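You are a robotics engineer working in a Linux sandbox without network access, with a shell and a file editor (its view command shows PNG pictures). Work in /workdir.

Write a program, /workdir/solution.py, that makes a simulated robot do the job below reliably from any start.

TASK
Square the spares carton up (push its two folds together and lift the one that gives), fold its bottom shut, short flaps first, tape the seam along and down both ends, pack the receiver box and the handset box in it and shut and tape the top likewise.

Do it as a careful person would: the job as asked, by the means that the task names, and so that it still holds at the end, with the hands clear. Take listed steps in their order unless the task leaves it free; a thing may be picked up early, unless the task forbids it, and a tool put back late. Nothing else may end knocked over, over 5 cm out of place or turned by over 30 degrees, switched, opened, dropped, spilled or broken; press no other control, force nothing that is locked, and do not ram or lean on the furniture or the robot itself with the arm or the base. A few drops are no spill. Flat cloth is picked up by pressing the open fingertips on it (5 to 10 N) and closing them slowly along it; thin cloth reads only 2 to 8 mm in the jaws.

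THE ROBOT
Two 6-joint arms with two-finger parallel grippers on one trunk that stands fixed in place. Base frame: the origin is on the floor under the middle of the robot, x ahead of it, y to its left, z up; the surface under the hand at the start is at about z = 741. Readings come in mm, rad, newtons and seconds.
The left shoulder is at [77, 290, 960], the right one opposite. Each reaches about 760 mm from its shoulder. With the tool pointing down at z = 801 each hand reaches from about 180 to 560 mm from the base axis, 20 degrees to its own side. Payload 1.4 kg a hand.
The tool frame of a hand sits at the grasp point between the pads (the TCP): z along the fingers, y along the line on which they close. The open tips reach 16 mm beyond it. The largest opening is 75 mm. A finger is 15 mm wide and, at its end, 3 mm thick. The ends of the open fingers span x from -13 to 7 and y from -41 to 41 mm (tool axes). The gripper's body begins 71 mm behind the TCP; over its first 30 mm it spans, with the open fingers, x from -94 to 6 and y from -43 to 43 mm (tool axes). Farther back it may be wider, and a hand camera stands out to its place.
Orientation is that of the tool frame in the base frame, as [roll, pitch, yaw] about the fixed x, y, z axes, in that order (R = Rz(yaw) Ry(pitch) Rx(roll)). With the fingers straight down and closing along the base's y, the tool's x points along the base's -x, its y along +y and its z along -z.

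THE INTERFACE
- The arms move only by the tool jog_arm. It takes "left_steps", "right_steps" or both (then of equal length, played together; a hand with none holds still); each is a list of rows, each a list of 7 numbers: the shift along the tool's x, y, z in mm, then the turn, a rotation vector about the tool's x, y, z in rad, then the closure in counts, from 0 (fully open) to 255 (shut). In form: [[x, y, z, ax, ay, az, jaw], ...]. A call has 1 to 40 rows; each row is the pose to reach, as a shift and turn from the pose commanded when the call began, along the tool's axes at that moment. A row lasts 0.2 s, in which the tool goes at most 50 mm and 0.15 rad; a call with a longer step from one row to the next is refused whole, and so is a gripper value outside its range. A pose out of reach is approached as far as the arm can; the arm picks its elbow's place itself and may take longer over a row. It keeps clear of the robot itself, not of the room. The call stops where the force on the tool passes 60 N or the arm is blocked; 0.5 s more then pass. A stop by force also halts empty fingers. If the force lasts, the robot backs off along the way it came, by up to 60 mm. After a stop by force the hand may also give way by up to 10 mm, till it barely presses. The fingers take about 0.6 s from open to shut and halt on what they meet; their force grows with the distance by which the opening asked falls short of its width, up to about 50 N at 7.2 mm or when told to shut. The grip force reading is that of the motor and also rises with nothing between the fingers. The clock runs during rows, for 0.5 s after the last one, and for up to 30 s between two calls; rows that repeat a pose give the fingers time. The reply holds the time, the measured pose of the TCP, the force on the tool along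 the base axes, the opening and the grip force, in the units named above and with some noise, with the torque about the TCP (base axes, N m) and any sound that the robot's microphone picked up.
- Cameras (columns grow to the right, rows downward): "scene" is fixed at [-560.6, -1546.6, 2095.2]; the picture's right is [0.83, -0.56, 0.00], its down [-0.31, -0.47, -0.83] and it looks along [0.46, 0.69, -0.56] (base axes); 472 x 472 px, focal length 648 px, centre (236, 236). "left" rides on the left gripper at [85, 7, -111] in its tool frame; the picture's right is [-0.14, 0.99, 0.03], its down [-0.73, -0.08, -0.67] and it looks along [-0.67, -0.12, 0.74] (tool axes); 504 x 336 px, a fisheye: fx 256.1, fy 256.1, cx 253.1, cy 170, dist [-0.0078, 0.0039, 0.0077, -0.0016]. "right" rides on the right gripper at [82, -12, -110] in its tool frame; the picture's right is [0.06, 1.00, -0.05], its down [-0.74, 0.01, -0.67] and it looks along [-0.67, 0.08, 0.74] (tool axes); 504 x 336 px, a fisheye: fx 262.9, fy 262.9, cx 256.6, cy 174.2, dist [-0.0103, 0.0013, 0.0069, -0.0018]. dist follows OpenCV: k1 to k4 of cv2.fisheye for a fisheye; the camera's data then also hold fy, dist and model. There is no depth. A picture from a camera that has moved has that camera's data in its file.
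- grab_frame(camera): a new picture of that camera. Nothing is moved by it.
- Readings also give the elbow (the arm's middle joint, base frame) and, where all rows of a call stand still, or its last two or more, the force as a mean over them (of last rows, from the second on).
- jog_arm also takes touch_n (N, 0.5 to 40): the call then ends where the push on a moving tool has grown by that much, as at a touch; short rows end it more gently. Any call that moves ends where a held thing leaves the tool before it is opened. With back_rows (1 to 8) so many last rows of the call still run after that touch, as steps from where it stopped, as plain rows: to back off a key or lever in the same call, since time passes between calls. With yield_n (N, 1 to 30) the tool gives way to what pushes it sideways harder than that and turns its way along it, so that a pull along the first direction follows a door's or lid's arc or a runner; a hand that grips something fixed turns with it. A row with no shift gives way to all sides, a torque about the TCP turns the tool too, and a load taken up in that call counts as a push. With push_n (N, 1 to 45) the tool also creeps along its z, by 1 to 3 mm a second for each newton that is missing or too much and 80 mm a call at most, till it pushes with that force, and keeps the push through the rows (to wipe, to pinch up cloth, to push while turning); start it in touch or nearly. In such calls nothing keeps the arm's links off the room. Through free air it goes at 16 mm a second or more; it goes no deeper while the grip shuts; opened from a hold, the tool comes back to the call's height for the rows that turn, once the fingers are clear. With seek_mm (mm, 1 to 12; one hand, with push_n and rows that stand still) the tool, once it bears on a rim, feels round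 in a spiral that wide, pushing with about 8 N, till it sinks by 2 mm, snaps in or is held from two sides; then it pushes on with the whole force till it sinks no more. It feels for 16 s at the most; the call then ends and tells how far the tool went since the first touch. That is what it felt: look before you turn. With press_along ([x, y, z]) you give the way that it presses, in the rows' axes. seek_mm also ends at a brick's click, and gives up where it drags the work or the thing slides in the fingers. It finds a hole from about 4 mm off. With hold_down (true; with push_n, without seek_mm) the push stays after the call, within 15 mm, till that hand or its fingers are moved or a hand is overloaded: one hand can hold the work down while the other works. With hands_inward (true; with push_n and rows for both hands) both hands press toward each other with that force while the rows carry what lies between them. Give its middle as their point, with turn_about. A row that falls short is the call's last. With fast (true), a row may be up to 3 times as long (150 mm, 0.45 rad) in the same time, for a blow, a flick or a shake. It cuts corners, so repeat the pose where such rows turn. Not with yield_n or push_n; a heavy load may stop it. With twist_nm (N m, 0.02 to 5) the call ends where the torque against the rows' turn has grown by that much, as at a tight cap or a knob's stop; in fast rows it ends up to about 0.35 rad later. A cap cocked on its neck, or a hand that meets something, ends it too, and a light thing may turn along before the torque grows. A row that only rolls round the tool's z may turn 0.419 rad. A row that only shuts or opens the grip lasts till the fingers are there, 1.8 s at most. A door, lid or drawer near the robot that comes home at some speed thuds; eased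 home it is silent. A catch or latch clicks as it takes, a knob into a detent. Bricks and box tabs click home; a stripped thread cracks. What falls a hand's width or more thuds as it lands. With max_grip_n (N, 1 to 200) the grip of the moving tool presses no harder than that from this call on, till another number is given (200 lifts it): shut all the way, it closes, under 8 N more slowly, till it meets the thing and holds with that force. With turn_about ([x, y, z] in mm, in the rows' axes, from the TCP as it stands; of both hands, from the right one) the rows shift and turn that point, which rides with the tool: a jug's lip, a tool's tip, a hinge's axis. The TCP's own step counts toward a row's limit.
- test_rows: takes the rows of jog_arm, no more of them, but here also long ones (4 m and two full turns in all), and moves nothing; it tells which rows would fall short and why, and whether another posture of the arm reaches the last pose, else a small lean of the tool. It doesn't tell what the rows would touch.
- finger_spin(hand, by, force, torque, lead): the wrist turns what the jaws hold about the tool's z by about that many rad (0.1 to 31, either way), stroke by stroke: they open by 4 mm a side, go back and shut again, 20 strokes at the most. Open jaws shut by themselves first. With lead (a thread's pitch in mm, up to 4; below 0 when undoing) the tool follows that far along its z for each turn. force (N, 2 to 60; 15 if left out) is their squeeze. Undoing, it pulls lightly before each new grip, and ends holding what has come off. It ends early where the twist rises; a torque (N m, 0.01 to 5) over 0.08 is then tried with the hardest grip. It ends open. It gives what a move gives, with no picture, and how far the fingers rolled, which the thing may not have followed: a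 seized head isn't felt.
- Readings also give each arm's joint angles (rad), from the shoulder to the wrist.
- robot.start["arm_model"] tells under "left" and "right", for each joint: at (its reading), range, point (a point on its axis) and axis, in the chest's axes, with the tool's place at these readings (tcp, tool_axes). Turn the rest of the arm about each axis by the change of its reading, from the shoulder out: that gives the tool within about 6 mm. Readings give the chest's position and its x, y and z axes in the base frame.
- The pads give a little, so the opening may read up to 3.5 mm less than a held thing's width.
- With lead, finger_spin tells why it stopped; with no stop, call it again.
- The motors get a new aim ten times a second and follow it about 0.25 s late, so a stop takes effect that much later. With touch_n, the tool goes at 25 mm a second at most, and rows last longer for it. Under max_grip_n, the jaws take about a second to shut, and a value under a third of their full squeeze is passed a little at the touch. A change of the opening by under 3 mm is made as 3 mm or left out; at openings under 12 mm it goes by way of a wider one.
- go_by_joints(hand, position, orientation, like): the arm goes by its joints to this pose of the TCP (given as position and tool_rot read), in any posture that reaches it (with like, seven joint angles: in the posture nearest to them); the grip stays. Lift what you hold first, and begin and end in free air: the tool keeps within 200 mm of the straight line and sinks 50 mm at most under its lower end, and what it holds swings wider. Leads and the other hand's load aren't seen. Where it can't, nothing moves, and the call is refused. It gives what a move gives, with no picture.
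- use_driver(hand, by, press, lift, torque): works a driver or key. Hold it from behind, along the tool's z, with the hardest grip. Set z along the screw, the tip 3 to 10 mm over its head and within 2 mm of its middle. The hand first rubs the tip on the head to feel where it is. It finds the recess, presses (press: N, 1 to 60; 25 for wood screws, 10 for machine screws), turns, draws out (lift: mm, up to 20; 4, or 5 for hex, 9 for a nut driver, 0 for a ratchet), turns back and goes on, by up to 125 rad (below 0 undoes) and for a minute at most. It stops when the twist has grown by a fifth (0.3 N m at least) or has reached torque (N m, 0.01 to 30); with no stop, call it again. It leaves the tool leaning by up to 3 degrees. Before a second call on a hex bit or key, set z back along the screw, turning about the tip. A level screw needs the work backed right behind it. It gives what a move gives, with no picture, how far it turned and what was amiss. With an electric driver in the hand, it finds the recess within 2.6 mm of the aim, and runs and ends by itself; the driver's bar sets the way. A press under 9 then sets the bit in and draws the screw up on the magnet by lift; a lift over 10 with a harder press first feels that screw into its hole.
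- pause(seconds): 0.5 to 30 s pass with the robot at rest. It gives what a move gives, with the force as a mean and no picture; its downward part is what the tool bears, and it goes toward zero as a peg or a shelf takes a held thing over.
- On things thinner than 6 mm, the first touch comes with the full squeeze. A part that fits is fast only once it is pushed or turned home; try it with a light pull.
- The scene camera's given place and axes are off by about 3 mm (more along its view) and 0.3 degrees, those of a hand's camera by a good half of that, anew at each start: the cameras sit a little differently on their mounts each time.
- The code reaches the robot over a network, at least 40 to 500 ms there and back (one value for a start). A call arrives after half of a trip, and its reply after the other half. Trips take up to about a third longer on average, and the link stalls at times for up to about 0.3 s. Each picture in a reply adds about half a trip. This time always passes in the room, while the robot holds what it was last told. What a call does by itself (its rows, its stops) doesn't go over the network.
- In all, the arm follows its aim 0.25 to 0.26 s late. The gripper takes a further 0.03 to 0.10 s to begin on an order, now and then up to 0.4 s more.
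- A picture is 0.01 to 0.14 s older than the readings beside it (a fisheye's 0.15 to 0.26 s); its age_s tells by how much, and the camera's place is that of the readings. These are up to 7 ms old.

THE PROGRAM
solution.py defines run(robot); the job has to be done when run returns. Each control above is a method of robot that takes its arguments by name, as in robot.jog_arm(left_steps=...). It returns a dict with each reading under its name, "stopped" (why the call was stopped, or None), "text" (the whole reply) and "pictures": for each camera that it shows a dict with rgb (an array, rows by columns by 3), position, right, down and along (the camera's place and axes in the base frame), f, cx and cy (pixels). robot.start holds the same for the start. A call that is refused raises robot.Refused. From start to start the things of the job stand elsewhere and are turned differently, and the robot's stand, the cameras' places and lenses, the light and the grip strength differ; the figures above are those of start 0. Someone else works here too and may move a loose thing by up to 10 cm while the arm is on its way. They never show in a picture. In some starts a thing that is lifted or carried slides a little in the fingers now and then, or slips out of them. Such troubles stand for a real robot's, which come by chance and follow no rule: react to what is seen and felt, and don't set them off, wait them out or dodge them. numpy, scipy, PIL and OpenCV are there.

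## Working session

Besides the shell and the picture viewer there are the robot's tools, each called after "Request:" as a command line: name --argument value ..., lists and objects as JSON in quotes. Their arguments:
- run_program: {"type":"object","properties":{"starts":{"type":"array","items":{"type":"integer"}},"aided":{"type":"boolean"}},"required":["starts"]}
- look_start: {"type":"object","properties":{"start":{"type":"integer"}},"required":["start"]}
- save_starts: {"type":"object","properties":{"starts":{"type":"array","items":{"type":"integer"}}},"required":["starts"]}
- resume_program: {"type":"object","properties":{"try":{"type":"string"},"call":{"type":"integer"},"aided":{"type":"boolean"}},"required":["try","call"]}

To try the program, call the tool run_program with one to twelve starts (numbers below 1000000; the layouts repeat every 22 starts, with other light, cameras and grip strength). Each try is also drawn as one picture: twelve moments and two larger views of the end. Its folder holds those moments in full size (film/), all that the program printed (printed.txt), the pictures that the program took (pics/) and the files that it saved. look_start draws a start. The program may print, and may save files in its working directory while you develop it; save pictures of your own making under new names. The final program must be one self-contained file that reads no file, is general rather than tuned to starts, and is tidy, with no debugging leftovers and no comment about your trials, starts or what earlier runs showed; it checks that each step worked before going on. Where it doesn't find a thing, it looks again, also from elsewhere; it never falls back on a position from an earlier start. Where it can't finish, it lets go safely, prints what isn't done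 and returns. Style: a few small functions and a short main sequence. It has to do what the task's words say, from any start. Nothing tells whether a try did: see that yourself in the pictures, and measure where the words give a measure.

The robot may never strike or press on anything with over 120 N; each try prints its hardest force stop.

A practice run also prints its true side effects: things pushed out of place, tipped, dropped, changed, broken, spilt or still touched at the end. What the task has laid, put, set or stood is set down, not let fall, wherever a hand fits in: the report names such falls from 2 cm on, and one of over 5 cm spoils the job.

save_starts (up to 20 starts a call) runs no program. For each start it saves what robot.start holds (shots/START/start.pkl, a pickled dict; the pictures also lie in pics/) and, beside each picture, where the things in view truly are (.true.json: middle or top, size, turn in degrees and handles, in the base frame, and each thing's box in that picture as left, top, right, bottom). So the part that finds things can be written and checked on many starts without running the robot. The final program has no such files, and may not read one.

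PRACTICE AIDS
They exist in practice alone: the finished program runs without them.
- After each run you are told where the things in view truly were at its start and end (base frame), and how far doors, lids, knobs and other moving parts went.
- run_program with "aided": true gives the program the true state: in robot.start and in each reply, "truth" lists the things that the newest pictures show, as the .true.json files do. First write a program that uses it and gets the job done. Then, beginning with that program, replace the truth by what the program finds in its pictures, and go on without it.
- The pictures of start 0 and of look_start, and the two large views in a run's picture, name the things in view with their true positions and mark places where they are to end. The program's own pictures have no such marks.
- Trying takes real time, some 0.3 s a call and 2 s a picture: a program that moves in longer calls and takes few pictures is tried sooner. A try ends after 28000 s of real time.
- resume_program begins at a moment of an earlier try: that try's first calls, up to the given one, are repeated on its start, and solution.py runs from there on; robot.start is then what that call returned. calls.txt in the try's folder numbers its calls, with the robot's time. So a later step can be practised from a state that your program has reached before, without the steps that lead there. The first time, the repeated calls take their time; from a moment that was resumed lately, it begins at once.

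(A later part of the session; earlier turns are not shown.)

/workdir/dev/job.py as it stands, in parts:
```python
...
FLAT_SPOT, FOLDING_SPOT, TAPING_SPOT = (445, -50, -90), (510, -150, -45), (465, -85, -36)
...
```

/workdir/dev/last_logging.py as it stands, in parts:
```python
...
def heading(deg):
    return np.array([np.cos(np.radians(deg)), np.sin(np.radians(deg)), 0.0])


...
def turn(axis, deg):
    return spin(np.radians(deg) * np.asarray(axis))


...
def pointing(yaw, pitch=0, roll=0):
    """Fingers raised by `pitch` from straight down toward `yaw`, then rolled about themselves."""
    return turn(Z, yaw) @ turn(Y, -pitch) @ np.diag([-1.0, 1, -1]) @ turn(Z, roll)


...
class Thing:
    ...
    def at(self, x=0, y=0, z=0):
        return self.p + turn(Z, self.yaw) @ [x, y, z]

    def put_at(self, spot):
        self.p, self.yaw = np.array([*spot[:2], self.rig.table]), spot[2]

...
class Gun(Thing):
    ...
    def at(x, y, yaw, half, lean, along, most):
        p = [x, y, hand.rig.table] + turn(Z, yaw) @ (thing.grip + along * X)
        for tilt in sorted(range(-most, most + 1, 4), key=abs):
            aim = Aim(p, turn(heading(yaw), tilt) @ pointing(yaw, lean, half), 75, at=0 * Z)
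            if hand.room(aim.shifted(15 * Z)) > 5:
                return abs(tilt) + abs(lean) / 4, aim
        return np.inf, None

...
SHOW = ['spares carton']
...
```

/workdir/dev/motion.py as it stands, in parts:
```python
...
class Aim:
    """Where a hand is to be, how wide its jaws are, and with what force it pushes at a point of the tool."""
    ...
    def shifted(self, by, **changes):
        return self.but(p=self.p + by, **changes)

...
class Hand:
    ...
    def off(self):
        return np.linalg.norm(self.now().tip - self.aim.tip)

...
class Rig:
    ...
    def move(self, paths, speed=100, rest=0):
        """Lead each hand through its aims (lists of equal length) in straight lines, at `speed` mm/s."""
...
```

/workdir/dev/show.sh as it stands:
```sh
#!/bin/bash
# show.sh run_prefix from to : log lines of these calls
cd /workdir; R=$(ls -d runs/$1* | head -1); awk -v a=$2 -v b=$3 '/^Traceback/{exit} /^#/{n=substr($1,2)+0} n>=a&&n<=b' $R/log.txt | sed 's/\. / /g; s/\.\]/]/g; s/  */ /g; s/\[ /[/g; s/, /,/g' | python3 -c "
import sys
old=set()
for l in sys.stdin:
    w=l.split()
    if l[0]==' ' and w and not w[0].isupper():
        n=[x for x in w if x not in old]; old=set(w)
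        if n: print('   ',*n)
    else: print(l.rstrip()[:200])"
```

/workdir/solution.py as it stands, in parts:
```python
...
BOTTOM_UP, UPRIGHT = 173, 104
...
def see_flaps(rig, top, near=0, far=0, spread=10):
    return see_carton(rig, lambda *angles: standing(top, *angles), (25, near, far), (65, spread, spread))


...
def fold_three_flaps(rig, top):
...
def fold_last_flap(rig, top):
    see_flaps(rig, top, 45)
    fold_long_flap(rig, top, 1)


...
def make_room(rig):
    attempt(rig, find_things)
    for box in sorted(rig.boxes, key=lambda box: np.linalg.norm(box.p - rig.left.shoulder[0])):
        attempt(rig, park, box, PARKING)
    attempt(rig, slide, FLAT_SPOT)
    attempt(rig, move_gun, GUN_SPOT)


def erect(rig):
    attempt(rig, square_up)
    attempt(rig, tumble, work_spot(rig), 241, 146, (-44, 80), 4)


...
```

```bash
cd /workdir && cat dev/handle.py; cat dev/all.sh dev/build.py dev/s.sh dev/u.sh dev/m_all.py; cat dev/dev.py
```

```text
ASIDE = 15, -10, 5, 75, 0, 0
PARKING, BESIDE_WORK, BETWEEN_HANDS = (420, 350), (440, 230), (420, -20)
GUN_SPOT, ROLLING_SPOT, NEAR_RIGHT_HAND = (475, -540, 48), (535, -520, 60), (440, -420, 0)
DRAG_TILT = 68


def grips(hand, thing, spots, most_tilt=20):
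    """Aims for one and the same grip on the thing at two spots, with the hand as upright as can be."""
    def at(x, y, yaw, half, lean, along, most):
        p = [x, y, hand.rig.table] + turn(Z, yaw) @ (thing.grip + along * X)
        for tilt in sorted(range(-most, most + 1, 4), key=abs):
            aim = Aim(p, turn(heading(yaw), tilt) @ pointing(yaw, lean, half), 75, at=0 * Z)
            if hand.room(aim.shifted(15 * Z)) > 5:
                return abs(tilt) + abs(lean) / 4, aim
        return np.inf, None

    ends, leans, alongs, ways = (0, 180), range(-50, 51, 10), [0], []
    if thing is hand.rig.gun:
        ends, leans = [0], (10, 20, 30, 40)
        # If the nose points back, the hand has to lean over the tape roll. Only its camera's side has room for that.
        ways = [(0, 180, lean, 0, min(most_tilt, 20)) for lean in (-5, -20) if heading(spots[0][2])[0] < 0]
    elif most_tilt == DRAG_TILT:
        ends, alongs = [0], (-42, 42)
    ways += itertools.product(ends, (0, 180), leans, alongs, [most_tilt])
    options = [(*at(*spots[0], *way), *at(*(spots[1] + end * Z), *way)) for end, *way in ways]
    return min(options, key=lambda option: sum(option[::2]))[1::2]


def reachable_grips(hand, thing, spot, most_tilt=20):
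    pair = grips(hand, thing, (thing.spot, spot), most_tilt)
    check(all(pair), f"the {thing.name} is out of reach")
    return pair


def looking_at(hand, grip):
    """An aim from which the camera sees the grip's place. The elbow stays bent, since a straight arm reads badly."""
    joints = hand.joints(hand.eased(grip.shifted(grip.R @ [40, 0, -120] + 25 * Z)))
    p, R = forward(hand.shoulder, joints + max(0, -40 - joints[2]) * np.array([0, -0.5, 1, -0.5, 0, 0]))
    return grip.but(p=p, R=R)


def in_sight(hand, thing, within):
    """Whether the hand's camera finds the thing. A box is sized anew, since its shaded sides show badly from afar."""
    *size, height = np.ptp(thing.solids[0], axis=0)
    shape = (lambda *size: cuboid(*size, height), np.add(size, 4), (10, 10)) if thing in hand.rig.boxes else ()
    return thing.locate([View(hand)], within, *shape) is not None


def paw(rig, hand, thing, by):
    """Press the fingertips on the top of the thing and draw it along the table."""
    solids = thing.solids + thing.rest
    top = thing.at(*np.mean([solid.mean(0) for solid in solids], 0)[:2], np.vstack(solids)[:, 2].max())
    for pitch in range(0, 61, 5):
        start, end = (tip_at(point, pointing(bearing(top - hand.shoulder[0]), pitch), 20) for point in (top, top + by))
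        if min(hand.room(start), hand.room(end)) > 6:
            rig.swing({hand: start.back(40).shifted(40 * Z)})
            return rig.move({hand: [start, start.but(push=-10 * Z), end.but(push=-10 * Z), end, end.shifted(150 * Z)]}, 50)
    raise Trouble(f"the {thing.name} is out of reach")


def straddle(rig, hand, thing, grip):
    """Look at the thing from close by, and lower the open fingers round it to the aim that `grip` then gives.

    If a finger lands on something, look again and aim a little aside; at last draw the thing clear of its neighbour.
    """
    for aside in (0, 7, -7):
        rig.swing({hand: looking_at(hand, grip())}, rest=SETTLING)
        check(in_sight(hand, thing, (30, 30, 15)), f"the {thing.name} is not where it was")
        aim = grip()
        aim = aim.shifted(aside * aim.R[:, 1] * np.sign(aim.R[:, 1] @ (hand.shoulder[0] - aim.p)))
        rig.swing({hand: aim.back(90).shifted(25 * Z)})
        rig.move({hand: [aim.back(45), aim]}, rest=2)
        if hand.off() < 15:
            return aim
        rig.move({hand: [aim.back(45), aim.back(90).shifted(25 * Z)]})
    for other in set(rig.things) - {thing}:
        if (other.covers(20) & thing.covers(0)).any():
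            paw(rig, hand, thing, 40 * unit(thing.p - other.p))
            break
    raise Trouble(f"the fingers do not get round the {thing.name}")


def grasp(rig, hand, force):
    rig.play({hand: [hand.aim.but(width=0)] * 6}, max_grip_n=force)


def take(rig, hand, thing, grip):
    aim = straddle(rig, hand, thing, grip)
    grasp(rig, hand, thing.force)
    check(-10 < hand.width() - thing.across < 22, f"the {thing.name} is not in the fingers")
    hand.weight, hand.weight_at, hand.taken_at = thing.weight, (thing.at(z=25) - aim.p) @ aim.R, aim


def release(rig, hand, aim):
    hand.weight = 0
    rig.move({hand: aim}, rest=3)
    rig.move({hand: [aim.back(45), looking_at(hand, aim)]}, rest=SETTLING)


def put(rig, hand, aim):
    """Set what the hand holds down by this aim."""
    rig.swing({hand: aim.shifted(70 * Z, width=0)})
    rig.move({hand: [aim.shifted(30 * Z, width=0), aim.shifted(-2 * Z, width=0)]})
    release(rig, hand, aim)


def carry(rig, hand, thing, spot, drag=False):
    """Carry the thing to the spot, or drag it there with the hand aslant, which reaches farther."""
    def aims():
        pair = reachable_grips(hand, thing, spot, DRAG_TILT if drag else 20)
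        aslant = max(pair, key=lambda aim: aim.R[2, 2])
        return [aim.shifted(4 * Z, R=aslant.R, width=min(75, thing.across + 32)) for aim in pair] if drag else pair

    if thing.is_at(spot, 20):
        return
    rig.swing({other: posture(other, ASIDE) for other in rig.hands if other is not hand})
    take(rig, hand, thing, lambda: aims()[0])
    if drag:
        rig.move({hand: aims()[1].but(width=0)}, 60)
        release(rig, hand, aims()[1])
    else:
        rig.move({hand: hand.aim.shifted(70 * Z)})
        put(rig, hand, aims()[1])
    thing.put_at(spot)
    check(in_sight(hand, thing, (50, 50, 30)), f"the {thing.name} is not where it was put")


def nearer(hand, spot, mm):
    return spot + mm * unit((hand.shoulder[0] - spot) * (X + Y))


def within_reach(hand, thing, place):
    """The place, or one so much nearer to the shoulder that the hand can lift the thing from it."""
    spots = (nearer(hand, place, mm) for mm in (0, *range(60, 300, 30)))
    return next((spot for spot in spots if all(grips(hand, thing, (spot, spot), 12))), place)


def fetch_gun(rig):
    """Draw the gun to where it can be lifted: by its handle or, while that is out of reach, by its top."""
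    right, gun = rig.right, rig.gun
    for _ in range(4):
        near = within_reach(right, gun, gun.spot)
        if all(grips(right, gun, (gun.spot, near), DRAG_TILT) + grips(right, gun, (near, GUN_SPOT))):
            return carry(rig, right, gun, near, drag=True)
        paw(rig, right, gun, 0.7 * (NEAR_RIGHT_HAND - gun.p) * (X + Y))
        look_round(rig)
    raise Trouble("the tape gun stays out of reach")


def roll_gun(rig):
    """Give a gun that rests on a wrong side a quarter turn: take it from above and set it down with the hand aslant."""
    right, gun = rig.right, rig.gun
    take(rig, right, gun, lambda: reachable_grips(right, gun, gun.spot)[0])
    rig.move({right: right.aim.shifted(90 * Z)})
    on_gun = (turn(Z, gun.yaw) @ gun.R).T @ right.taken_at.R
    gun.lay(gun.roll - 90)
    gun.put_at(ROLLING_SPOT)
    R = turn(Z, gun.yaw) @ turn(X, 16) @ gun.R @ on_gun
    put(rig, right, Aim(gun.at(*gun.grip) + 16 * Z, R, 70, at=0 * Z))
    look_round(rig)


def move_gun(rig, spot):
    right, gun = rig.right, rig.gun
    for _ in GUN_RESTS:
        fetch_gun(rig)
        if not gun.roll:
            break
        roll_gun(rig)
    check(not gun.roll, "the tape gun rests on a wrong side")
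    carry(rig, right, gun, within_reach(right, gun, spot))
    if not gun.is_at(spot, 35, 180):
        carry(rig, right, gun, (*spot[:2], gun.yaw), drag=True)


def free_spot(rig, box, near):
    """The spot nearest to this point where the box lies on the table, clear of its edges and the other things."""
    free = rig.top.copy()
    for other in set(rig.things) - {box}:
        free[other.covers(15)] = 0
    fits = cv2.filter2D(1 - free, -1, footprint(box.solids, 0, 10)) < 0.5
    check(fits.any(), "there is no room on the table")
    return min(BENCH[fits], key=lambda p: np.linalg.norm(p[:2] - near) + 10 * max(0, near[1] - 30 - p[1]))


def park(rig, box, near):
    """Put the box near this point on the left. The right hand passes it on if the left cannot grip it well."""
    def lifts(hand):
        return all(grips(hand, box, (box.spot, between), 8))

    def tilt(hand):
        aim, _ = grips(hand, box, (box.spot, box.spot), DRAG_TILT)
        return abs(aim.R[2, 1]) if aim else 1

    between = free_spot(rig, box, BETWEEN_HANDS)
    for _ in range(3):
        if not any(map(lifts, rig.hands)):
            hand = min(rig.hands, key=tilt)
            carry(rig, hand, box, box.spot + 80 * unit((hand.shoulder[0] - box.p) * (X + Y)), drag=True)
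    if lifts(rig.right) and not lifts(rig.left):
        carry(rig, rig.right, box, between)
    carry(rig, rig.left, box, free_spot(rig, box, near))


def let_go(rig):
    """Take the hands off the work, and put back what they carry."""
    for hand in rig.hands:
        hand.weight *= hand.width() > 8
        aim = hand.now().but(push=0 * Z, width=0 if hand.weight else min(hand.width() + 20, 75))
        rig.move({hand: aim}, rest=2)
        aim = aim.back(0 if hand.weight else 30)
        rig.move({hand: [aim, aim.shifted(max(0, rig.table + 270 - aim.tip[2]) * Z)]})
    for hand in rig.hands:
        if hand.weight:
            rig.swing({hand: hand.taken_at.shifted((hand.aim.p - hand.taken_at.p - 100) * Z, width=0)})
            put(rig, hand, hand.taken_at)


def look_round(rig):
    """Find the tape gun and the boxes anew, wherever they have got to."""
    views = look(rig, SURVEY[::-1])
    find_gun(rig, views)
    for box in rig.things[2:]:
        if not measure(rig, box, views):
            box.search(views)
            measure(rig, box, views)
#!/bin/bash
# build the whole job with logging (no dry run)
cd /workdir; python3 dev/build.py ${1:-m_all.py} && python3 -m pyflakes solution.py 2>/dev/null | grep -i undefined; true
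#!/usr/bin/env python3
"""build.py main.py [try call]"""
import sys,pickle,base64,glob,os
os.chdir('/workdir/dev')
parts=[p for p in open('PARTS').read().split()]
src=''.join(open(p).read() for p in parts)+open('dev.py').read()
if len(sys.argv)>2:
    d=glob.glob(f'../runs/{sys.argv[2]}*')[0]; n=int(sys.argv[3])
    st=pickle.load(open(d+'/states.pkl','rb'))[n]
    src+=f'RESUME_N={n}\nRESUME={base64.b64encode(st)!r}\n'
else: src+='RESUME_N=0\nRESUME=None\n'
src+=open(sys.argv[1]).read()
compile(src,'solution.py','exec'); open('../solution.py','w').write(src)
#!/bin/bash
/workdir/dev/show.sh $1 ${2:-0} ${3:-9999} | sed -E 's/[a-z][A-Z]=[-0-9]+ ?//g' | grep -v "^ *$" | cut -c1-${4:-140}
#!/bin/bash
/workdir/dev/sum.sh $1 | grep -v "stops so far: [0-9]*, the hardest at [0-9]* N$" | grep -v "WHERE\|a move was stopped" | sed 's/PRINT Trouble: //; s/; the commanded.*//' | cut -c1-110
def main(rig): job(rig)
SHOW+=['receiver box','handset box','blue tape gun']


# ---------------- dev only ----------------
import pickle, base64, builtins, traceback
np.set_printoptions(precision=1, suppress=True, linewidth=250)
_f = open('log.txt', 'w')
def log(*a): _f.write(' '.join(map(str, a)) + '\n'); _f.flush()
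def _short(n): return n.replace('spares carton', 'c').replace(' flap', '').replace(' bottom', 'B').replace(' top', 'T').replace(' wall','W').replace('c ','').replace('front','f').replace('back','b').replace('left','l').replace('right','r')
def felt(self):
    joints = self.joints(self.aim)
    per_newton = np.transpose([give(self.shoulder, joints, self.aim.tip, axis) for axis in (X, Y, Z)])
    return self.aim.push + np.linalg.lstsq(per_newton, joints - self.joints_now(), rcond=None)[0]
Hand.felt = felt
def print(*a): log("PRINT", *a)
class Spy:
    def __init__(s, robot, n=0):
        s.r, s.n, s.start, s.Refused, s.rig = robot, n, robot.start, robot.Refused, None
        s.T = {t['name']: t for t in robot.start.get('truth', [])}; s.states = {}; s.rec = []
    def __getattr__(s, name):
        def call(**kw):
            r = getattr(s.r, name)(**kw); s.n += 1
            s.T.update({t['name']: t for t in r.get('truth', [])})
            s.rec.append((s.n, name, {k: v for k, v in r.items() if k != 'pictures'}, {c: {k: v for k, v in p.items() if k != 'rgb'} for c, p in r.get('pictures', {}).items()}))
            who = [f.name for f in traceback.extract_stack()[:-1] if f.name not in ('play', 'move', 'swing', '__init__', '<listcomp>', 'look', 'grasp', 'stroke', 'straddle')][-1]
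            o = [f'#{s.n} {who[:12]}', kw.get('camera', '%.0f' % r.get('time', 0))]
            if s.rig is not None:
                if 'left_position' in r:
                    s.rig.state = r
                    for h in (s.rig.left, s.rig.right):
                        if h.side + '_steps' in kw:
                            a = h.now(); o += [h.side[0].upper(), h.aim.tip.round(), 'e', (a.tip - h.aim.tip).round().astype(int), 'w%.0f' % h.width()] + (['f', h.felt().round().astype(int)] if abs(h.felt()).max() > 2 else [])
                s.snap()
            ex = ' | '.join(l for l in r['text'].split('\n') if not l.startswith(('time:', 'left_', 'right_', 'chest ', 'right joints allow', 'left joints allow', 'taken')))
            if ex: o += ['TEXT', ex]
            if name != 'grab_frame': log(*o)
            t = sorted(f"{_short(t['name'])}={t['now']:.0f}" for t in r.get('truth', []) if 'now' in t and abs(t['now']) > 2 and not (abs(t['now'] - 90) < 1 and 'top' not in t['name']) and 'back wall' not in t['name'])
            t += [f"{t['name'][:3]}{[int(x) for x in t['centre']]}y{t.get('yaw',0):.0f}t{t.get('tilt','')}" for t in r.get('truth', []) if t['name'] in SHOW]
            if t and t != s.__dict__.get('_t'): log('        ', *t); s._t = t
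            return r
        return call
    def snap(s):
        rig = s.rig; robot, state = rig.robot, rig.state
        rig.robot, rig.state = None, {k: v for k, v in state.items() if k not in ('pictures', 'truth', 'text')}
        s.states[s.n] = _dumps(rig); rig.robot, rig.state = robot, state
SHOW = ['spares carton']
import io
class _P(pickle.Pickler):
    def persistent_id(s, o):
        return o.__name__ if isinstance(o, type) and globals().get(o.__name__) is o and o.__module__ == __name__ else None
class _U(pickle.Unpickler):
    def persistent_load(s, n): return globals()[n]
def _dumps(o):
    b = io.BytesIO(); _P(b).dump(o); return b.getvalue()
def keep(name, o): open(name + '.pk', 'wb').write(_dumps(o))
def run(robot):
    spy = Spy(robot, RESUME_N)
    try:
        if RESUME:
            rig = _U(io.BytesIO(base64.b64decode(RESUME))).load(); rig.robot = spy
        else:
            rig = Rig(spy)
        spy.rig = rig
        main(rig)
    except Exception:
        log(traceback.format_exc())
    if spy.rig is not None: spy.snap()
    pickle.dump(spy.states, open('states.pkl', 'wb')); pickle.dump(spy.rec, open('rec.pkl', 'wb'))
def true_carton(T):
    """centre of the walls' box and yaw from the truth"""
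    W = [T.get('spares carton' + n) for n in (' left wall', ' right wall')]
    a, b = (np.array(w['centre']) for w in W); return (a + b) / 2, bearing(b - a)
def report(rig, thing):
    T = rig.robot.T
    try:
        if thing.name == 'carton': c, yaw = true_carton(T)
        else: t = T[thing.name.replace('tape', 'blue tape')]; c, yaw = t['centre'], t['yaw']
        log('   SEEN', thing.name, thing.p[:2], '%.1f' % thing.yaw, 'err', (thing.p - c)[:2], '%.1f' % wrap(thing.yaw - yaw, 180), 'clarity %.2f' % thing.clarity)
    except (KeyError, TypeError): log('   SEEN', thing.name, thing.p[:2], '%.1f' % thing.yaw, 'clarity %.2f' % thing.clarity)
_locate = Thing.locate
def _loc(self, views, within=(30, 30, 15), shape=None, sizes=(), spread=()):
    if DRY:
        if shape: self.solids = shape(*sizes)
        return list(sizes)
    r = _locate(self, views, within, shape, sizes, spread); report(self.rig, self)
    if r: log('   SIZES', np.array(r))
    if len(views) < 5:
        I = []
        for v in views:
            im = v.rgb.copy()
            for s in placed(self.solids, *self.p, self.yaw):
                P = np.vstack([np.linspace(a, b, 12) for a in s for b in s])
                cv2.polylines(im, [cv2.convexHull(np.int32(v.pixels(P) * 16))], True, (255, 0, 0), 1, cv2.LINE_AA, 4)
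            I.append(im)
        cv2.imwrite('fit_%03d.png' % self.rig.robot.n, np.hstack(I)[..., ::-1])
    return r
Thing.locate = _loc
DRY = False
_check = check
def check(holds, trouble):
    if not DRY: _check(holds, trouble)
def peek(rig, c='scene'): rig.robot.grab_frame(camera=c)
def tr(rig):
    if DRY or not rig.robot.T: return
    t = rig.robot.T['blue tape gun']; c = np.array(t['centre']); h = np.array(t['handles'][0]) - c; a = rig.right.now()
    G = a.R @ HAND_ON_GUN.T; e = np.cross(unit(G @ [-94, -17, 0]), unit(h)); p = c + spin(e) @ G @ [142, -51, 0]
    t = rig.robot.T['spares carton']; C = turn(Z, t['yaw'])
    log('   ROLLER in carton', ((p - t['centre']) @ C - 70 * Y * (1 if t['centre'][2] > 825 else -1))[:2].round(), 'z %.0f' % (p[2] - t['centre'][2] - 53), 'in gun', ((p - a.p) @ G - ROLLER + GUN_GRIP).round())
TROUBLES = [7]
def print(*a):
    log("PRINT", *a)
    log('WHERE', *[f'{f.name}:{f.line[:60]}' for f in traceback.extract_tb(__import__('sys').exc_info()[2]) if f.name not in ("check", "move", "play")][1:])
    TROUBLES[0] -= 1
    if TROUBLES[0] < 0: raise RuntimeError('enough')
_let_go = let_go
def let_go(rig): peek(rig); _let_go(rig)
_rih = seat_of_gun
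def seat_of_gun(rig):
    if DRY: return 0 * Z
    r = _rih(rig); log('   SEAT', r); return r
def job(rig, first=0):
    for name in list(JOB)[first:]:
        log('==', name); JOB[name](rig)
    peek(rig); log('DONE', resource.getrusage(0).ru_maxrss // 1024, 'MB')
LAYOUTS = [[463, -87], [530, -70], [493, -110], [496, -247], [360, -103], [544, -252], [492, -257], [390, -77], [463, -204], [450, -85], [491, -192], [513, -141], [524, -95], [424, -281], [425, -78], [449, -185], [378, -114], [468, -112], [400, -87], [430, 17], [493, -108], [469, -154]]
def layout(rig):
    c = [t['centre'][:2] for t in rig.robot.start.get('truth', []) if t['name'] == 'spares carton']
    return np.linalg.norm(np.subtract(LAYOUTS, c), axis=1).argmin() if c else None
def inject(trouble, nth=1):
    """make the nth check with this text fail"""
    global check
    old, seen = check, []
    def check(holds, text):
        if trouble in text: seen.append(1)
        old(holds and not (trouble in text and len(seen) == nth), text)
import faulthandler, resource
faulthandler.enable(open('fault.txt', 'w'))
_find_gun = find_gun
def find_gun(rig, views): _find_gun(rig, views); log('   ROLL', rig.gun.roll, rig.gun.spot)
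```

```bash
cd /workdir; ls runs | tail -25
```

```text
## after run 112 (dev/bak3 = before these)
paw (draw by top; gun out of reach, boxes touching), fetch_gun, low gun path via NOSE_DOWN, is_taped = max over cameras, let_go opens +20, flipped grip back 32. dev/s.sh run from to = short log. Start numbers used up to 153.
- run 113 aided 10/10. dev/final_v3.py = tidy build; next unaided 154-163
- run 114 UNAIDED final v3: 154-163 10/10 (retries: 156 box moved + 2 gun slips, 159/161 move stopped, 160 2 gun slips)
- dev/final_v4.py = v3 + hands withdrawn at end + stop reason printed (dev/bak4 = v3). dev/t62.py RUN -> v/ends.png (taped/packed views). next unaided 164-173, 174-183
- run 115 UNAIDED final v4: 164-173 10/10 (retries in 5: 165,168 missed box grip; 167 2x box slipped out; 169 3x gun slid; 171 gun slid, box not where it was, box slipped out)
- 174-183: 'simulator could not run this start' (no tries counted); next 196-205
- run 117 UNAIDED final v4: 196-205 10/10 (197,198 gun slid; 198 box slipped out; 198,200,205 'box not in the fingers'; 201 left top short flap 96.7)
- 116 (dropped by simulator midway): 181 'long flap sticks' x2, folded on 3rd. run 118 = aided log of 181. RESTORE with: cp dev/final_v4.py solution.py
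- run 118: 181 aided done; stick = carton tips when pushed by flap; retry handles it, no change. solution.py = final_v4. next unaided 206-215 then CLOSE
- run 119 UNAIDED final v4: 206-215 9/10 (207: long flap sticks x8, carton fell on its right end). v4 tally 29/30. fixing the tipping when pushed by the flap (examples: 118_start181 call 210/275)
116_start180
116_start181
116_start182
116_start183
117_start196
117_start197
117_start198
117_start199
117_start200
117_start201
117_start202
117_start203
117_start204
117_start205
118_start181
119_start206
119_start207
119_start208
119_start209
119_start210
119_start211
119_start212
119_start213
119_start214
119_start215
```

```bash
cd /workdir && cat runs/119_start207/printed.txt; cat > dev/m.py <<'E'
def main(rig):
    make_room(rig); erect(rig)
    fold_three_flaps(rig, BOTTOM_UP)
    fold_last_flap(rig, BOTTOM_UP)
    see_flaps(rig, BOTTOM_UP, 62, 62, 28)
E
dev/all.sh m.py; dev/s.sh 118 196 222
```

```text
Trouble: the long flap sticks.
Trouble: the long flap sticks.
Trouble: the long flap sticks.
Trouble: the long flap sticks.
Trouble: the long flap sticks.
Trouble: the long flap sticks.
Trouble: the long flap sticks.
Trouble: the long flap sticks.
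Giving up: a step keeps failing. Not done: shutting and taping the bottom, packing the boxes, shutting and taping the top, putting the tape gun back.
#196 fold_long_fl 490 L [395 -137 958] e [-3 3 3] w3 f [5 -5 -3]
    spa[452,-198,863]y-44t90 rec[442,350,757]y1t0 han[608,356,754]y-179t0 blu[478,-544,767]y48t0
#197 gives 492 L [395 -137 958] e [-5 -1 4] w3 f [4 -5 -13]
#198 gives 494 L [411 -120 953] e [-6 2 3] w3 f [5 -7 -14]
    spa[454,-194,862]y-47t90
#199 gives 497 L [425 -106 937] e [-10 2 2] w3 f [5 -8 -14]
    spa[452,-193,861]y-49t90
#200 gives 500 L [432 -99 915] e [-11 3 3] w3 f [5 -8 -13]
    spa[451,-192,859]y-49t90
#201 fold_long_fl 508 L [432 -99 915] e [-11 3 3] w3 f [5 -8 -13]
    spa[452,-192,859]y-49t90
#202 fold_long_fl 511 L [422 -110 942] e [-10 -3 3] w3 f [4 -3 -2]
    spa[448,-201,862]y-48t87
#203 fold_long_fl 514 L [372 -59 942] e [2 2 -2] w24
    spa[432,-157,859]y-39t90
#204 fold_long_fl 516 L [327 -27 1032] e [1 2 1] w24 f [2 -3 -1]
#205 see_carton 521 L [454 193 1278] e [-1 -2 -2] w0 R [458 -187 1273] e [-1 -1 1] w0
 SEEN carton [480.6 -103.2] -40.4 err [0.6 0.3] -1.2 clarity 0.95
 SIZES [87.9 54.9 -3.3]
#208 fold_long_fl 531 L [405 56 1018] e [0 2 1] w34
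#209 fold_long_fl 533 L [458 11 958] e [-2 1 1] w34 f [2 -2 -1]
#210 fold_long_fl 535 L [458 11 958] e [-2 1 1] w3
    spa[431,-157,859]y-39t90
#211 fold_long_fl 537 L [497 -35 958] e [10 5 36] w3 f [7 -9 -8]
    spa[458,-178,880]y-41t90
#212 gives 539 L [497 -35 958] e [12 2 37] w3 f [6 -7 -17]
    spa[460,-178,881]y-41t90
#213 fold_long_fl 540 L [497 -35 958] e [12 2 37] w3 f [6 -7 -17]
#214 fold_long_fl 542 L [497 -35 958] e [12 3 37] w3 f [6 -8 -7]
    spa[460,-179,881]y-41t90
#215 fold_long_fl 546 L [532 81 958] e [2 -1 9] w24
    spa[406,0,859]y-87t88
#216 fold_long_fl 548 L [532 136 1048] e [0 2 2] w24
    spa[424,3,859]y-77t90
PRINT Trouble: the long flap sticks.
WHERE fold_last_flap:fold_long_flap(rig,top,1) fold_long_flap:check(folded,"the long flap sticks")
#218 let_go 550 L [532 138 1050] e [-1 1 7] w44
#219 let_go 551 L [532 166 1060] e [2 1 -2] w44
#220 let_go 552 R [457 -187 1274] e [0 -2 0] w20
#221 let_go 554 R [442 -209 1288] e [-1 1 0] w20
#222 look_round 560 L [381 160 1000] e [-1 1 -1] w0 R [382 -153 996] e [-1 0 -3] w0
```

Request:
run_program --starts '[207]' --aided true

```text
start 207: the program ran to its end; ended at 473 s after 184 calls; force stops 0; side effects: none; picture: runs/120_start207/film.png
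truly, at the start (base frame, mm): spares carton middle [450.0, -85.0, 744.0], turned -69.0 degrees; receiver box middle [386.0, 134.0, 759.0], turned -41.0 degrees; spares carton inside top [408.0, -101.0, 816.0], turned -69.0 degrees; handset box middle [598.0, 100.0, 756.0], turned 53.0 degrees; spares carton front bottom flap middle [369.0, -116.0, 744.0], turned to 0.0 degrees (shut 90.0, open 0.0); spares carton back bottom flap middle [420.0, -247.0, 753.0], turned to 0.0 degrees (shut 90.0, open 0.0); spares carton left bottom flap middle [362.0, -87.0, 750.0], turned to 0.0 degrees (shut 90.0, open 0.0); spares carton right bottom flap middle [435.0, -273.0, 746.0], turned to -0.0 degrees (shut 90.0, open 0.0); spares carton left wall middle [439.0, -57.0, 750.0], turned to 2.0 degrees (shut 90.0, open 0.0); spares carton back wall middle [501.0, -215.0, 753.0], turned to 178.0 degrees (shut 90.0, open 0.0); spares carton right wall middle [512.0, -243.0, 746.0], turned to 2.0 degrees (shut 90.0, open 0.0); spares carton left top flap middle [515.0, -27.0, 750.0], turned to 0.0 degrees (shut 90.0, open 0.0); spares carton front top flap middle [530.0, -53.0, 744.0], turned to 0.0 degrees (shut 90.0, open 0.0); spares carton back top flap middle [581.0, -184.0, 753.0], turned to 0.0 degrees (shut 90.0, open 0.0); blue tape gun middle [591.0, -473.0, 771.0], turned -16.0 degrees
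truly, at the end (base frame, mm): spares carton middle [400.0, -6.0, 864.0], turned -87.0 degrees; receiver box middle [421.0, 350.0, 759.0], turned 1.0 degrees; spares carton inside top [472.0, -2.0, 908.0], turned -87.0 degrees; handset box middle [421.0, 431.0, 756.0], turned -180.0 degrees; spares carton back bottom flap middle [543.0, 3.0, 950.0], turned to 1.3 degrees (shut 90.0, open 0.0); spares carton left bottom flap middle [468.0, 64.0, 910.0], turned to 90.0 degrees (shut 90.0, open 0.0); spares carton left wall middle [466.0, 100.0, 864.0], turned to 90.0 degrees (shut 90.0, open 0.0); spares carton front bottom flap middle [425.0, -5.0, 940.0], turned to 43.3 degrees (shut 90.0, open 0.0); spares carton back wall middle [544.0, 3.0, 864.0], turned to 90.0 degrees (shut 90.0, open 0.0); spares carton right bottom flap middle [476.0, -68.0, 909.0], turned to 92.0 degrees (shut 90.0, open 0.0); spares carton left top flap middle [466.0, 99.0, 781.0], turned to 1.3 degrees (shut 90.0, open 0.0); spares carton back top flap middle [540.0, 2.0, 777.0], turned to 5.3 degrees (shut 90.0, open 0.0); spares carton right wall middle [478.0, -103.0, 864.0], turned to 90.0 degrees (shut 90.0, open 0.0); spares carton front top flap middle [401.0, -6.0, 777.0], turned to 1.5 degrees (shut 90.0, open 0.0); spares carton right top flap middle [478.0, -103.0, 781.0], turned to 0.0 degrees (shut 90.0, open 0.0)
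truly, parts that move: spares carton front bottom flap turns from 90 (shut) to 0 (open) degrees: 0 at the start, -0.1 to 79 on the way, 43.3 at the end; spares carton back bottom flap turns from 90 (shut) to 0 (open) degrees: 0 at the start, 0 to 1.3 on the way, 1.3 at the end; spares carton left bottom flap turns from 90 (shut) to 0 (open) degrees: 0 at the start, 0 to 149.7 on the way, 90 at the end; spares carton right bottom flap turns from 90 (shut) to 0 (open) degrees: -0 at the start, -0 to 152.7 on the way, 92 at the end; spares carton left wall turns from 90 (shut) to 0 (open) degrees: 2 at the start, 2 to 135 on the way, 90 at the end; spares carton back wall turns from 90 (shut) to 0 (open) degrees: 178 at the start, 45 to 178 on the way, 90 at the end; spares carton right wall turns from 90 (shut) to 0 (open) degrees: 2 at the start, 2 to 135 on the way, 90 at the end; spares carton left top flap turns from 90 (shut) to 0 (open) degrees: 0 at the start, 0 to 4.2 on the way, 1.3 at the end
```

```bash
cd /workdir; dev/s.sh 120 135 190
```

```text
#135 see_carton 312 L [453 190 1272] e [-2 -1 1] w0 R [448 -190 1279] e [-3 0 3] w0
    spa[379,-12,864]y-97t90
 SEEN carton [453.7 -12.4] -97.2 err [2.7 0.6] 0.1 clarity 0.91
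 SIZES [1]
#138 see_carton 315 L [453 190 1272] e [-2 -1 1] w0 R [448 -190 1279] e [-3 0 3] w0
 SEEN carton [453.4 -12.7] -97.1 err [2.4 0.3] 0.3 clarity 0.91
 SIZES [0.9 5.7 -0.5]
#141 fold_short_f 326 L [474 155 1039] e [-1 0 -1] w56 R [433 -180 1039] e [-3 1 -4] w56
#142 fold_short_f 328 L [473 145 953] e [1 1 -1] w56 R [434 -170 953] e [-2 1 -1] w56
#143 fold_short_f 335 L [459 33 913] e [-1 4 -6] w56 f [0 0 -3] R [448 -58 913] e [-5 -2 -9] w56 f [-1 -1 -2]
    spa[377,-7,864]y-97t90
#144 overfold 338 R [446 -74 906] e [-5 -1 -6] w56 f [0 -2 -3]
#145 overfold 342 L [461 52 873] e [0 2 -6] w56 f [0 2 -1]
#146 overfold 351 L [461 52 873] e [0 2 -6] w56 f [0 2 -1]
#147 overfold 354 L [461 52 873] e [0 2 -6] w56 f [0 2 -1]
#148 overfold 358 L [460 37 913] e [0 0 -1] w56
#149 overfold 360 R [446 -74 913] e [-1 0 4] w56
#150 overfold 362 L [461 49 906] e [-2 1 -8] w56 f [0 2 -3]
#151 overfold 368 R [445 -77 873] e [-2 -7 -6] w56
#152 overfold 377 R [445 -77 873] e [-2 -7 -7] w56
#153 overfold 380 R [445 -77 873] e [-2 -7 -7] w56
#154 overfold 385 R [447 -62 913] e [1 0 0] w56
    spa[378,-7,864]y-96t90
#155 overfold 386 L [461 49 913] e [1 1 1] w56
#156 fold_short_f 387 L [461 49 953] e [0 1 0] w56 R [447 -62 953] e [1 -1 0] w56
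#157 fold_short_f 389 L [469 110 1039] e [-2 1 1] w56 R [438 -136 1039] e [-2 -1 1] w56
#158 see_carton 397 L [453 190 1272] e [-2 -2 5] w0 R [448 -190 1279] e [-2 0 0] w0
 SEEN carton [451.9 -13.8] -95.9 err [2.9 -0.3] 0.3 clarity 0.97
 SIZES [48.5 4.4 -0.1]
#161 fold_long_fl 408 L [397 154 1025] e [0 0 -1] w37
#162 fold_long_fl 410 L [390 84 965] e [-1 -1 0] w37
#163 fold_long_fl 412 L [390 84 965] e [0 -2 0] w3
#164 fold_long_fl 415 L [395 -137 965] e [-5 -6 12] w3 f [4 -2 -3]
    spa[439,-204,871]y-47t90
#165 gives 418 L [395 -137 965] e [-6 -8 13] w3 f [4 -3 -13]
#166 gives 420 L [411 -120 960] e [-6 -5 12] w3 f [2 -2 -13]
    spa[443,-199,870]y-47t91
#167 gives 423 L [425 -106 944] e [-7 0 7] w3 f [4 -5 -13]
    spa[440,-196,867]y-52t90
#168 gives 425 L [432 -99 922] e [-9 4 2] w3 f [5 -8 -13]
    spa[437,-192,864]y-54t90
#169 fold_long_fl 434 L [432 -99 922] e [-9 4 2] w3 f [5 -8 -13]
#170 fold_long_fl 436 L [422 -110 949] e [-5 -2 8] w3 f [4 -4 -3]
    spa[440,-199,869]y-51t90
#171 fold_long_fl 439 L [372 -59 949] e [2 -4 4] w25 f [-2 4 1]
    spa[411,-155,864]y-43t90
#172 fold_long_fl 441 L [327 -27 1039] e [2 -1 0] w25 f [-2 3 1]
#173 see_carton 446 L [453 190 1272] e [-1 -1 1] w0 R [448 -190 1279] e [-2 0 0] w0
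 SEEN carton [464.4 -105.7] -44.0 err [1.9 -0.7] -0.8 clarity 0.94
 SIZES [86.5 50.4 -1.7]
#176 fold_long_fl 456 L [399 58 1025] e [-1 -1 0] w37
#177 fold_long_fl 458 L [449 9 965] e [-1 1 0] w37
#178 fold_long_fl 460 L [449 9 965] e [-1 0 -1] w3
#179 fold_long_fl 462 L [497 -35 965] e [5 -3 37] w3 f [7 -6 -7]
    spa[436,-177,887]y-45t90
#180 gives 464 L [497 -35 965] e [7 -5 39] w3 f [5 -5 -16]
    spa[438,-178,887]y-45t89
#181 fold_long_fl 465 L [497 -35 965] e [7 -5 39] w3 f [5 -5 -16]
#182 fold_long_fl 467 L [497 -35 965] e [8 -5 38] w3 f [5 -5 -6]
    spa[438,-178,887]y-45t90
#183 fold_long_fl 471 L [532 81 965] e [-1 -2 3] w24
    spa[399,-6,864]y-87t90
#184 fold_long_fl 473 L [532 136 1055] e [0 0 0] w24
    spa[400,-6,864]y-87t90
```

```bash
cd /workdir && cat > dev/m.py <<'E'
def main(rig):
    left, carton, top, side = rig.left, rig.carton, BOTTOM_UP, 1
    def pinch(angle, width=0, back=0, force=0):
        inward = heading(carton.yaw + 90 - 180 * side)
        M = turn(np.cross(Z, inward), angle)
        return Aim(carton.at(-91 - back, z=top - 4) - 72 * inward + M @ (54 * Z), M @ pointing(carton.yaw, 70),
                   width, -force * Z, 0 * Z)
    def gives(angle):
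        rig.move({left: pinch(angle, force=10)}, 80)
        return left.off() < 26
    rig.move({left: pinch(0).shifted(20 * Z)})
    carton.put_at(FOLDING_SPOT)
    rig.move({left: pinch(0).shifted(20 * Z)})
    rig.move({left: pinch(0)})
    folded = all(map(gives, (0, 26, 52, 78)))
SHOW += ['spares carton left wall', 'spares carton right wall']
E
python3 dev/build.py m.py 120 178
```

```text
(no output)
```

Request:
resume_program --try "120_start207" --call 178 --aided true

```text
start 207: the program ran to its end; ended at 474 s after 7 calls; force stops 0; side effects: sp carton back bottom is still touched; picture: runs/121_start207/film.png
truly, at the start (base frame, mm): spares carton middle [450.0, -85.0, 744.0], turned -69.0 degrees; receiver box middle [386.0, 134.0, 759.0], turned -41.0 degrees; spares carton inside top [408.0, -101.0, 816.0], turned -69.0 degrees; handset box middle [598.0, 100.0, 756.0], turned 53.0 degrees; spares carton front bottom flap middle [369.0, -116.0, 744.0], turned to 0.0 degrees (shut 90.0, open 0.0); spares carton back bottom flap middle [420.0, -247.0, 753.0], turned to 0.0 degrees (shut 90.0, open 0.0); spares carton left bottom flap middle [362.0, -87.0, 750.0], turned to 0.0 degrees (shut 90.0, open 0.0); spares carton right bottom flap middle [435.0, -273.0, 746.0], turned to -0.0 degrees (shut 90.0, open 0.0); spares carton left wall middle [439.0, -57.0, 750.0], turned to 2.0 degrees (shut 90.0, open 0.0); spares carton back wall middle [501.0, -215.0, 753.0], turned to 178.0 degrees (shut 90.0, open 0.0); spares carton right wall middle [512.0, -243.0, 746.0], turned to 2.0 degrees (shut 90.0, open 0.0); spares carton left top flap middle [515.0, -27.0, 750.0], turned to 0.0 degrees (shut 90.0, open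 0.0); spares carton front top flap middle [530.0, -53.0, 744.0], turned to 0.0 degrees (shut 90.0, open 0.0); spares carton back top flap middle [581.0, -184.0, 753.0], turned to 0.0 degrees (shut 90.0, open 0.0); blue tape gun middle [591.0, -473.0, 771.0], turned -16.0 degrees
truly, at the end (base frame, mm): spares carton middle [458.0, -192.0, 864.0], turned -43.0 degrees; receiver box middle [421.0, 350.0, 759.0], turned 1.0 degrees; spares carton inside top [507.0, -139.0, 908.0], turned -43.0 degrees; handset box middle [421.0, 431.0, 756.0], turned -180.0 degrees; spares carton left bottom flap middle [460.0, -98.0, 910.0], turned to 90.3 degrees (shut 90.0, open 0.0); spares carton left wall middle [435.0, -73.0, 863.0], turned to 87.2 degrees (shut 90.0, open 0.0); spares carton back bottom flap middle [537.0, -117.0, 919.0], turned to 81.1 degrees (shut 90.0, open 0.0); spares carton front bottom flap middle [475.0, -174.0, 940.0], turned to 43.3 degrees (shut 90.0, open 0.0); spares carton back wall middle [561.0, -92.0, 863.0], turned to 92.8 degrees (shut 90.0, open 0.0); spares carton left top flap middle [435.0, -74.0, 781.0], turned to 1.3 degrees (shut 90.0, open 0.0); spares carton right bottom flap middle [559.0, -186.0, 908.0], turned to 92.2 degrees (shut 90.0, open 0.0); spares carton back top flap middle [555.0, -97.0, 777.0], turned to 11.6 degrees (shut 90.0, open 0.0); spares carton front top flap middle [458.0, -193.0, 777.0], turned to 0.8 degrees (shut 90.0, open 0.0); spares carton right wall middle [584.0, -211.0, 863.0], turned to 87.2 degrees (shut 90.0, open 0.0); spares carton right top flap middle [584.0, -212.0, 781.0], turned to 0.0 degrees (shut 90.0, open 0.0)
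truly, parts that move: spares carton front bottom flap turns from 90 (shut) to 0 (open) degrees: 0 at the start, -0.1 to 79 on the way, 43.3 at the end; spares carton back bottom flap turns from 90 (shut) to 0 (open) degrees: 0 at the start, -1.4 to 81.1 on the way, 81.1 at the end; spares carton left bottom flap turns from 90 (shut) to 0 (open) degrees: 0 at the start, 0 to 149.7 on the way, 90.3 at the end; spares carton right bottom flap turns from 90 (shut) to 0 (open) degrees: -0 at the start, -0 to 152.7 on the way, 92.2 at the end; spares carton left wall turns from 90 (shut) to 0 (open) degrees: 2 at the start, 2 to 135 on the way, 87.2 at the end; spares carton back wall turns from 90 (shut) to 0 (open) degrees: 178 at the start, 45 to 178 on the way, 92.8 at the end; spares carton right wall turns from 90 (shut) to 0 (open) degrees: 2 at the start, 2 to 135 on the way, 87.2 at the end; spares carton left top flap turns from 90 (shut) to 0 (open) degrees: 0 at the start, 0 to 4.2 on the way, 1.3 at the end
```

```bash
cd /workdir; dev/show.sh 121 0 999 | cut -c1-220
```

```text
#179 main 461 L [449 9 985] e [-3 3 -9] w3
    bT=6 fB=43 lW=88 rB=92 rW=88 spa[407,-150,868]y-43t89 spa[385,-30,873]y0t spa[532,-170,866]y0t
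#180 main 463 L [497 -35 985] e [-4 4 -10] w3
    lW=87 rW=87 spa[450,-192,868]y-44t88 spa[431,-71,873]y0t spa[576,-214,867]y0t
#181 main 464 L [497 -35 965] e [-2 3 1] w3 f [3 -4 -1]
    fT=2 spa[453,-194,865]y-45t90 spa[433,-74,866]y0t spa[578,-217,864]y0t
#182 gives 466 L [497 -35 965] e [-1 3 1] w3 f [2 -3 -12]
    spa[453,-193,865]y-45t90 spa[434,-73,865]y0t spa[579,-216,864]y0t
#183 gives 469 L [480 -51 960] e [-1 5 0] w3 f [2 -2 -12]
    bB=27 bT=9 spa[455,-192,864]y-44t90 spa[435,-71,864]y0t spa[580,-214,863]y0t
#184 gives 471 L [466 -65 944] e [1 7 -1] w3 f [2 -2 -11]
    bB=55 bT=12 spa[459,-192,864]y-43t91 spa[436,-72,863]y0t spa[585,-211,863]y0t
#185 gives 474 L [459 -72 922] e [1 7 0] w3 f [2 -2 -11]
    bB=81 spa[458,-192,864]y-43t90 spa[435,-73,863]y0t spa[584,-211,863]y0t
```

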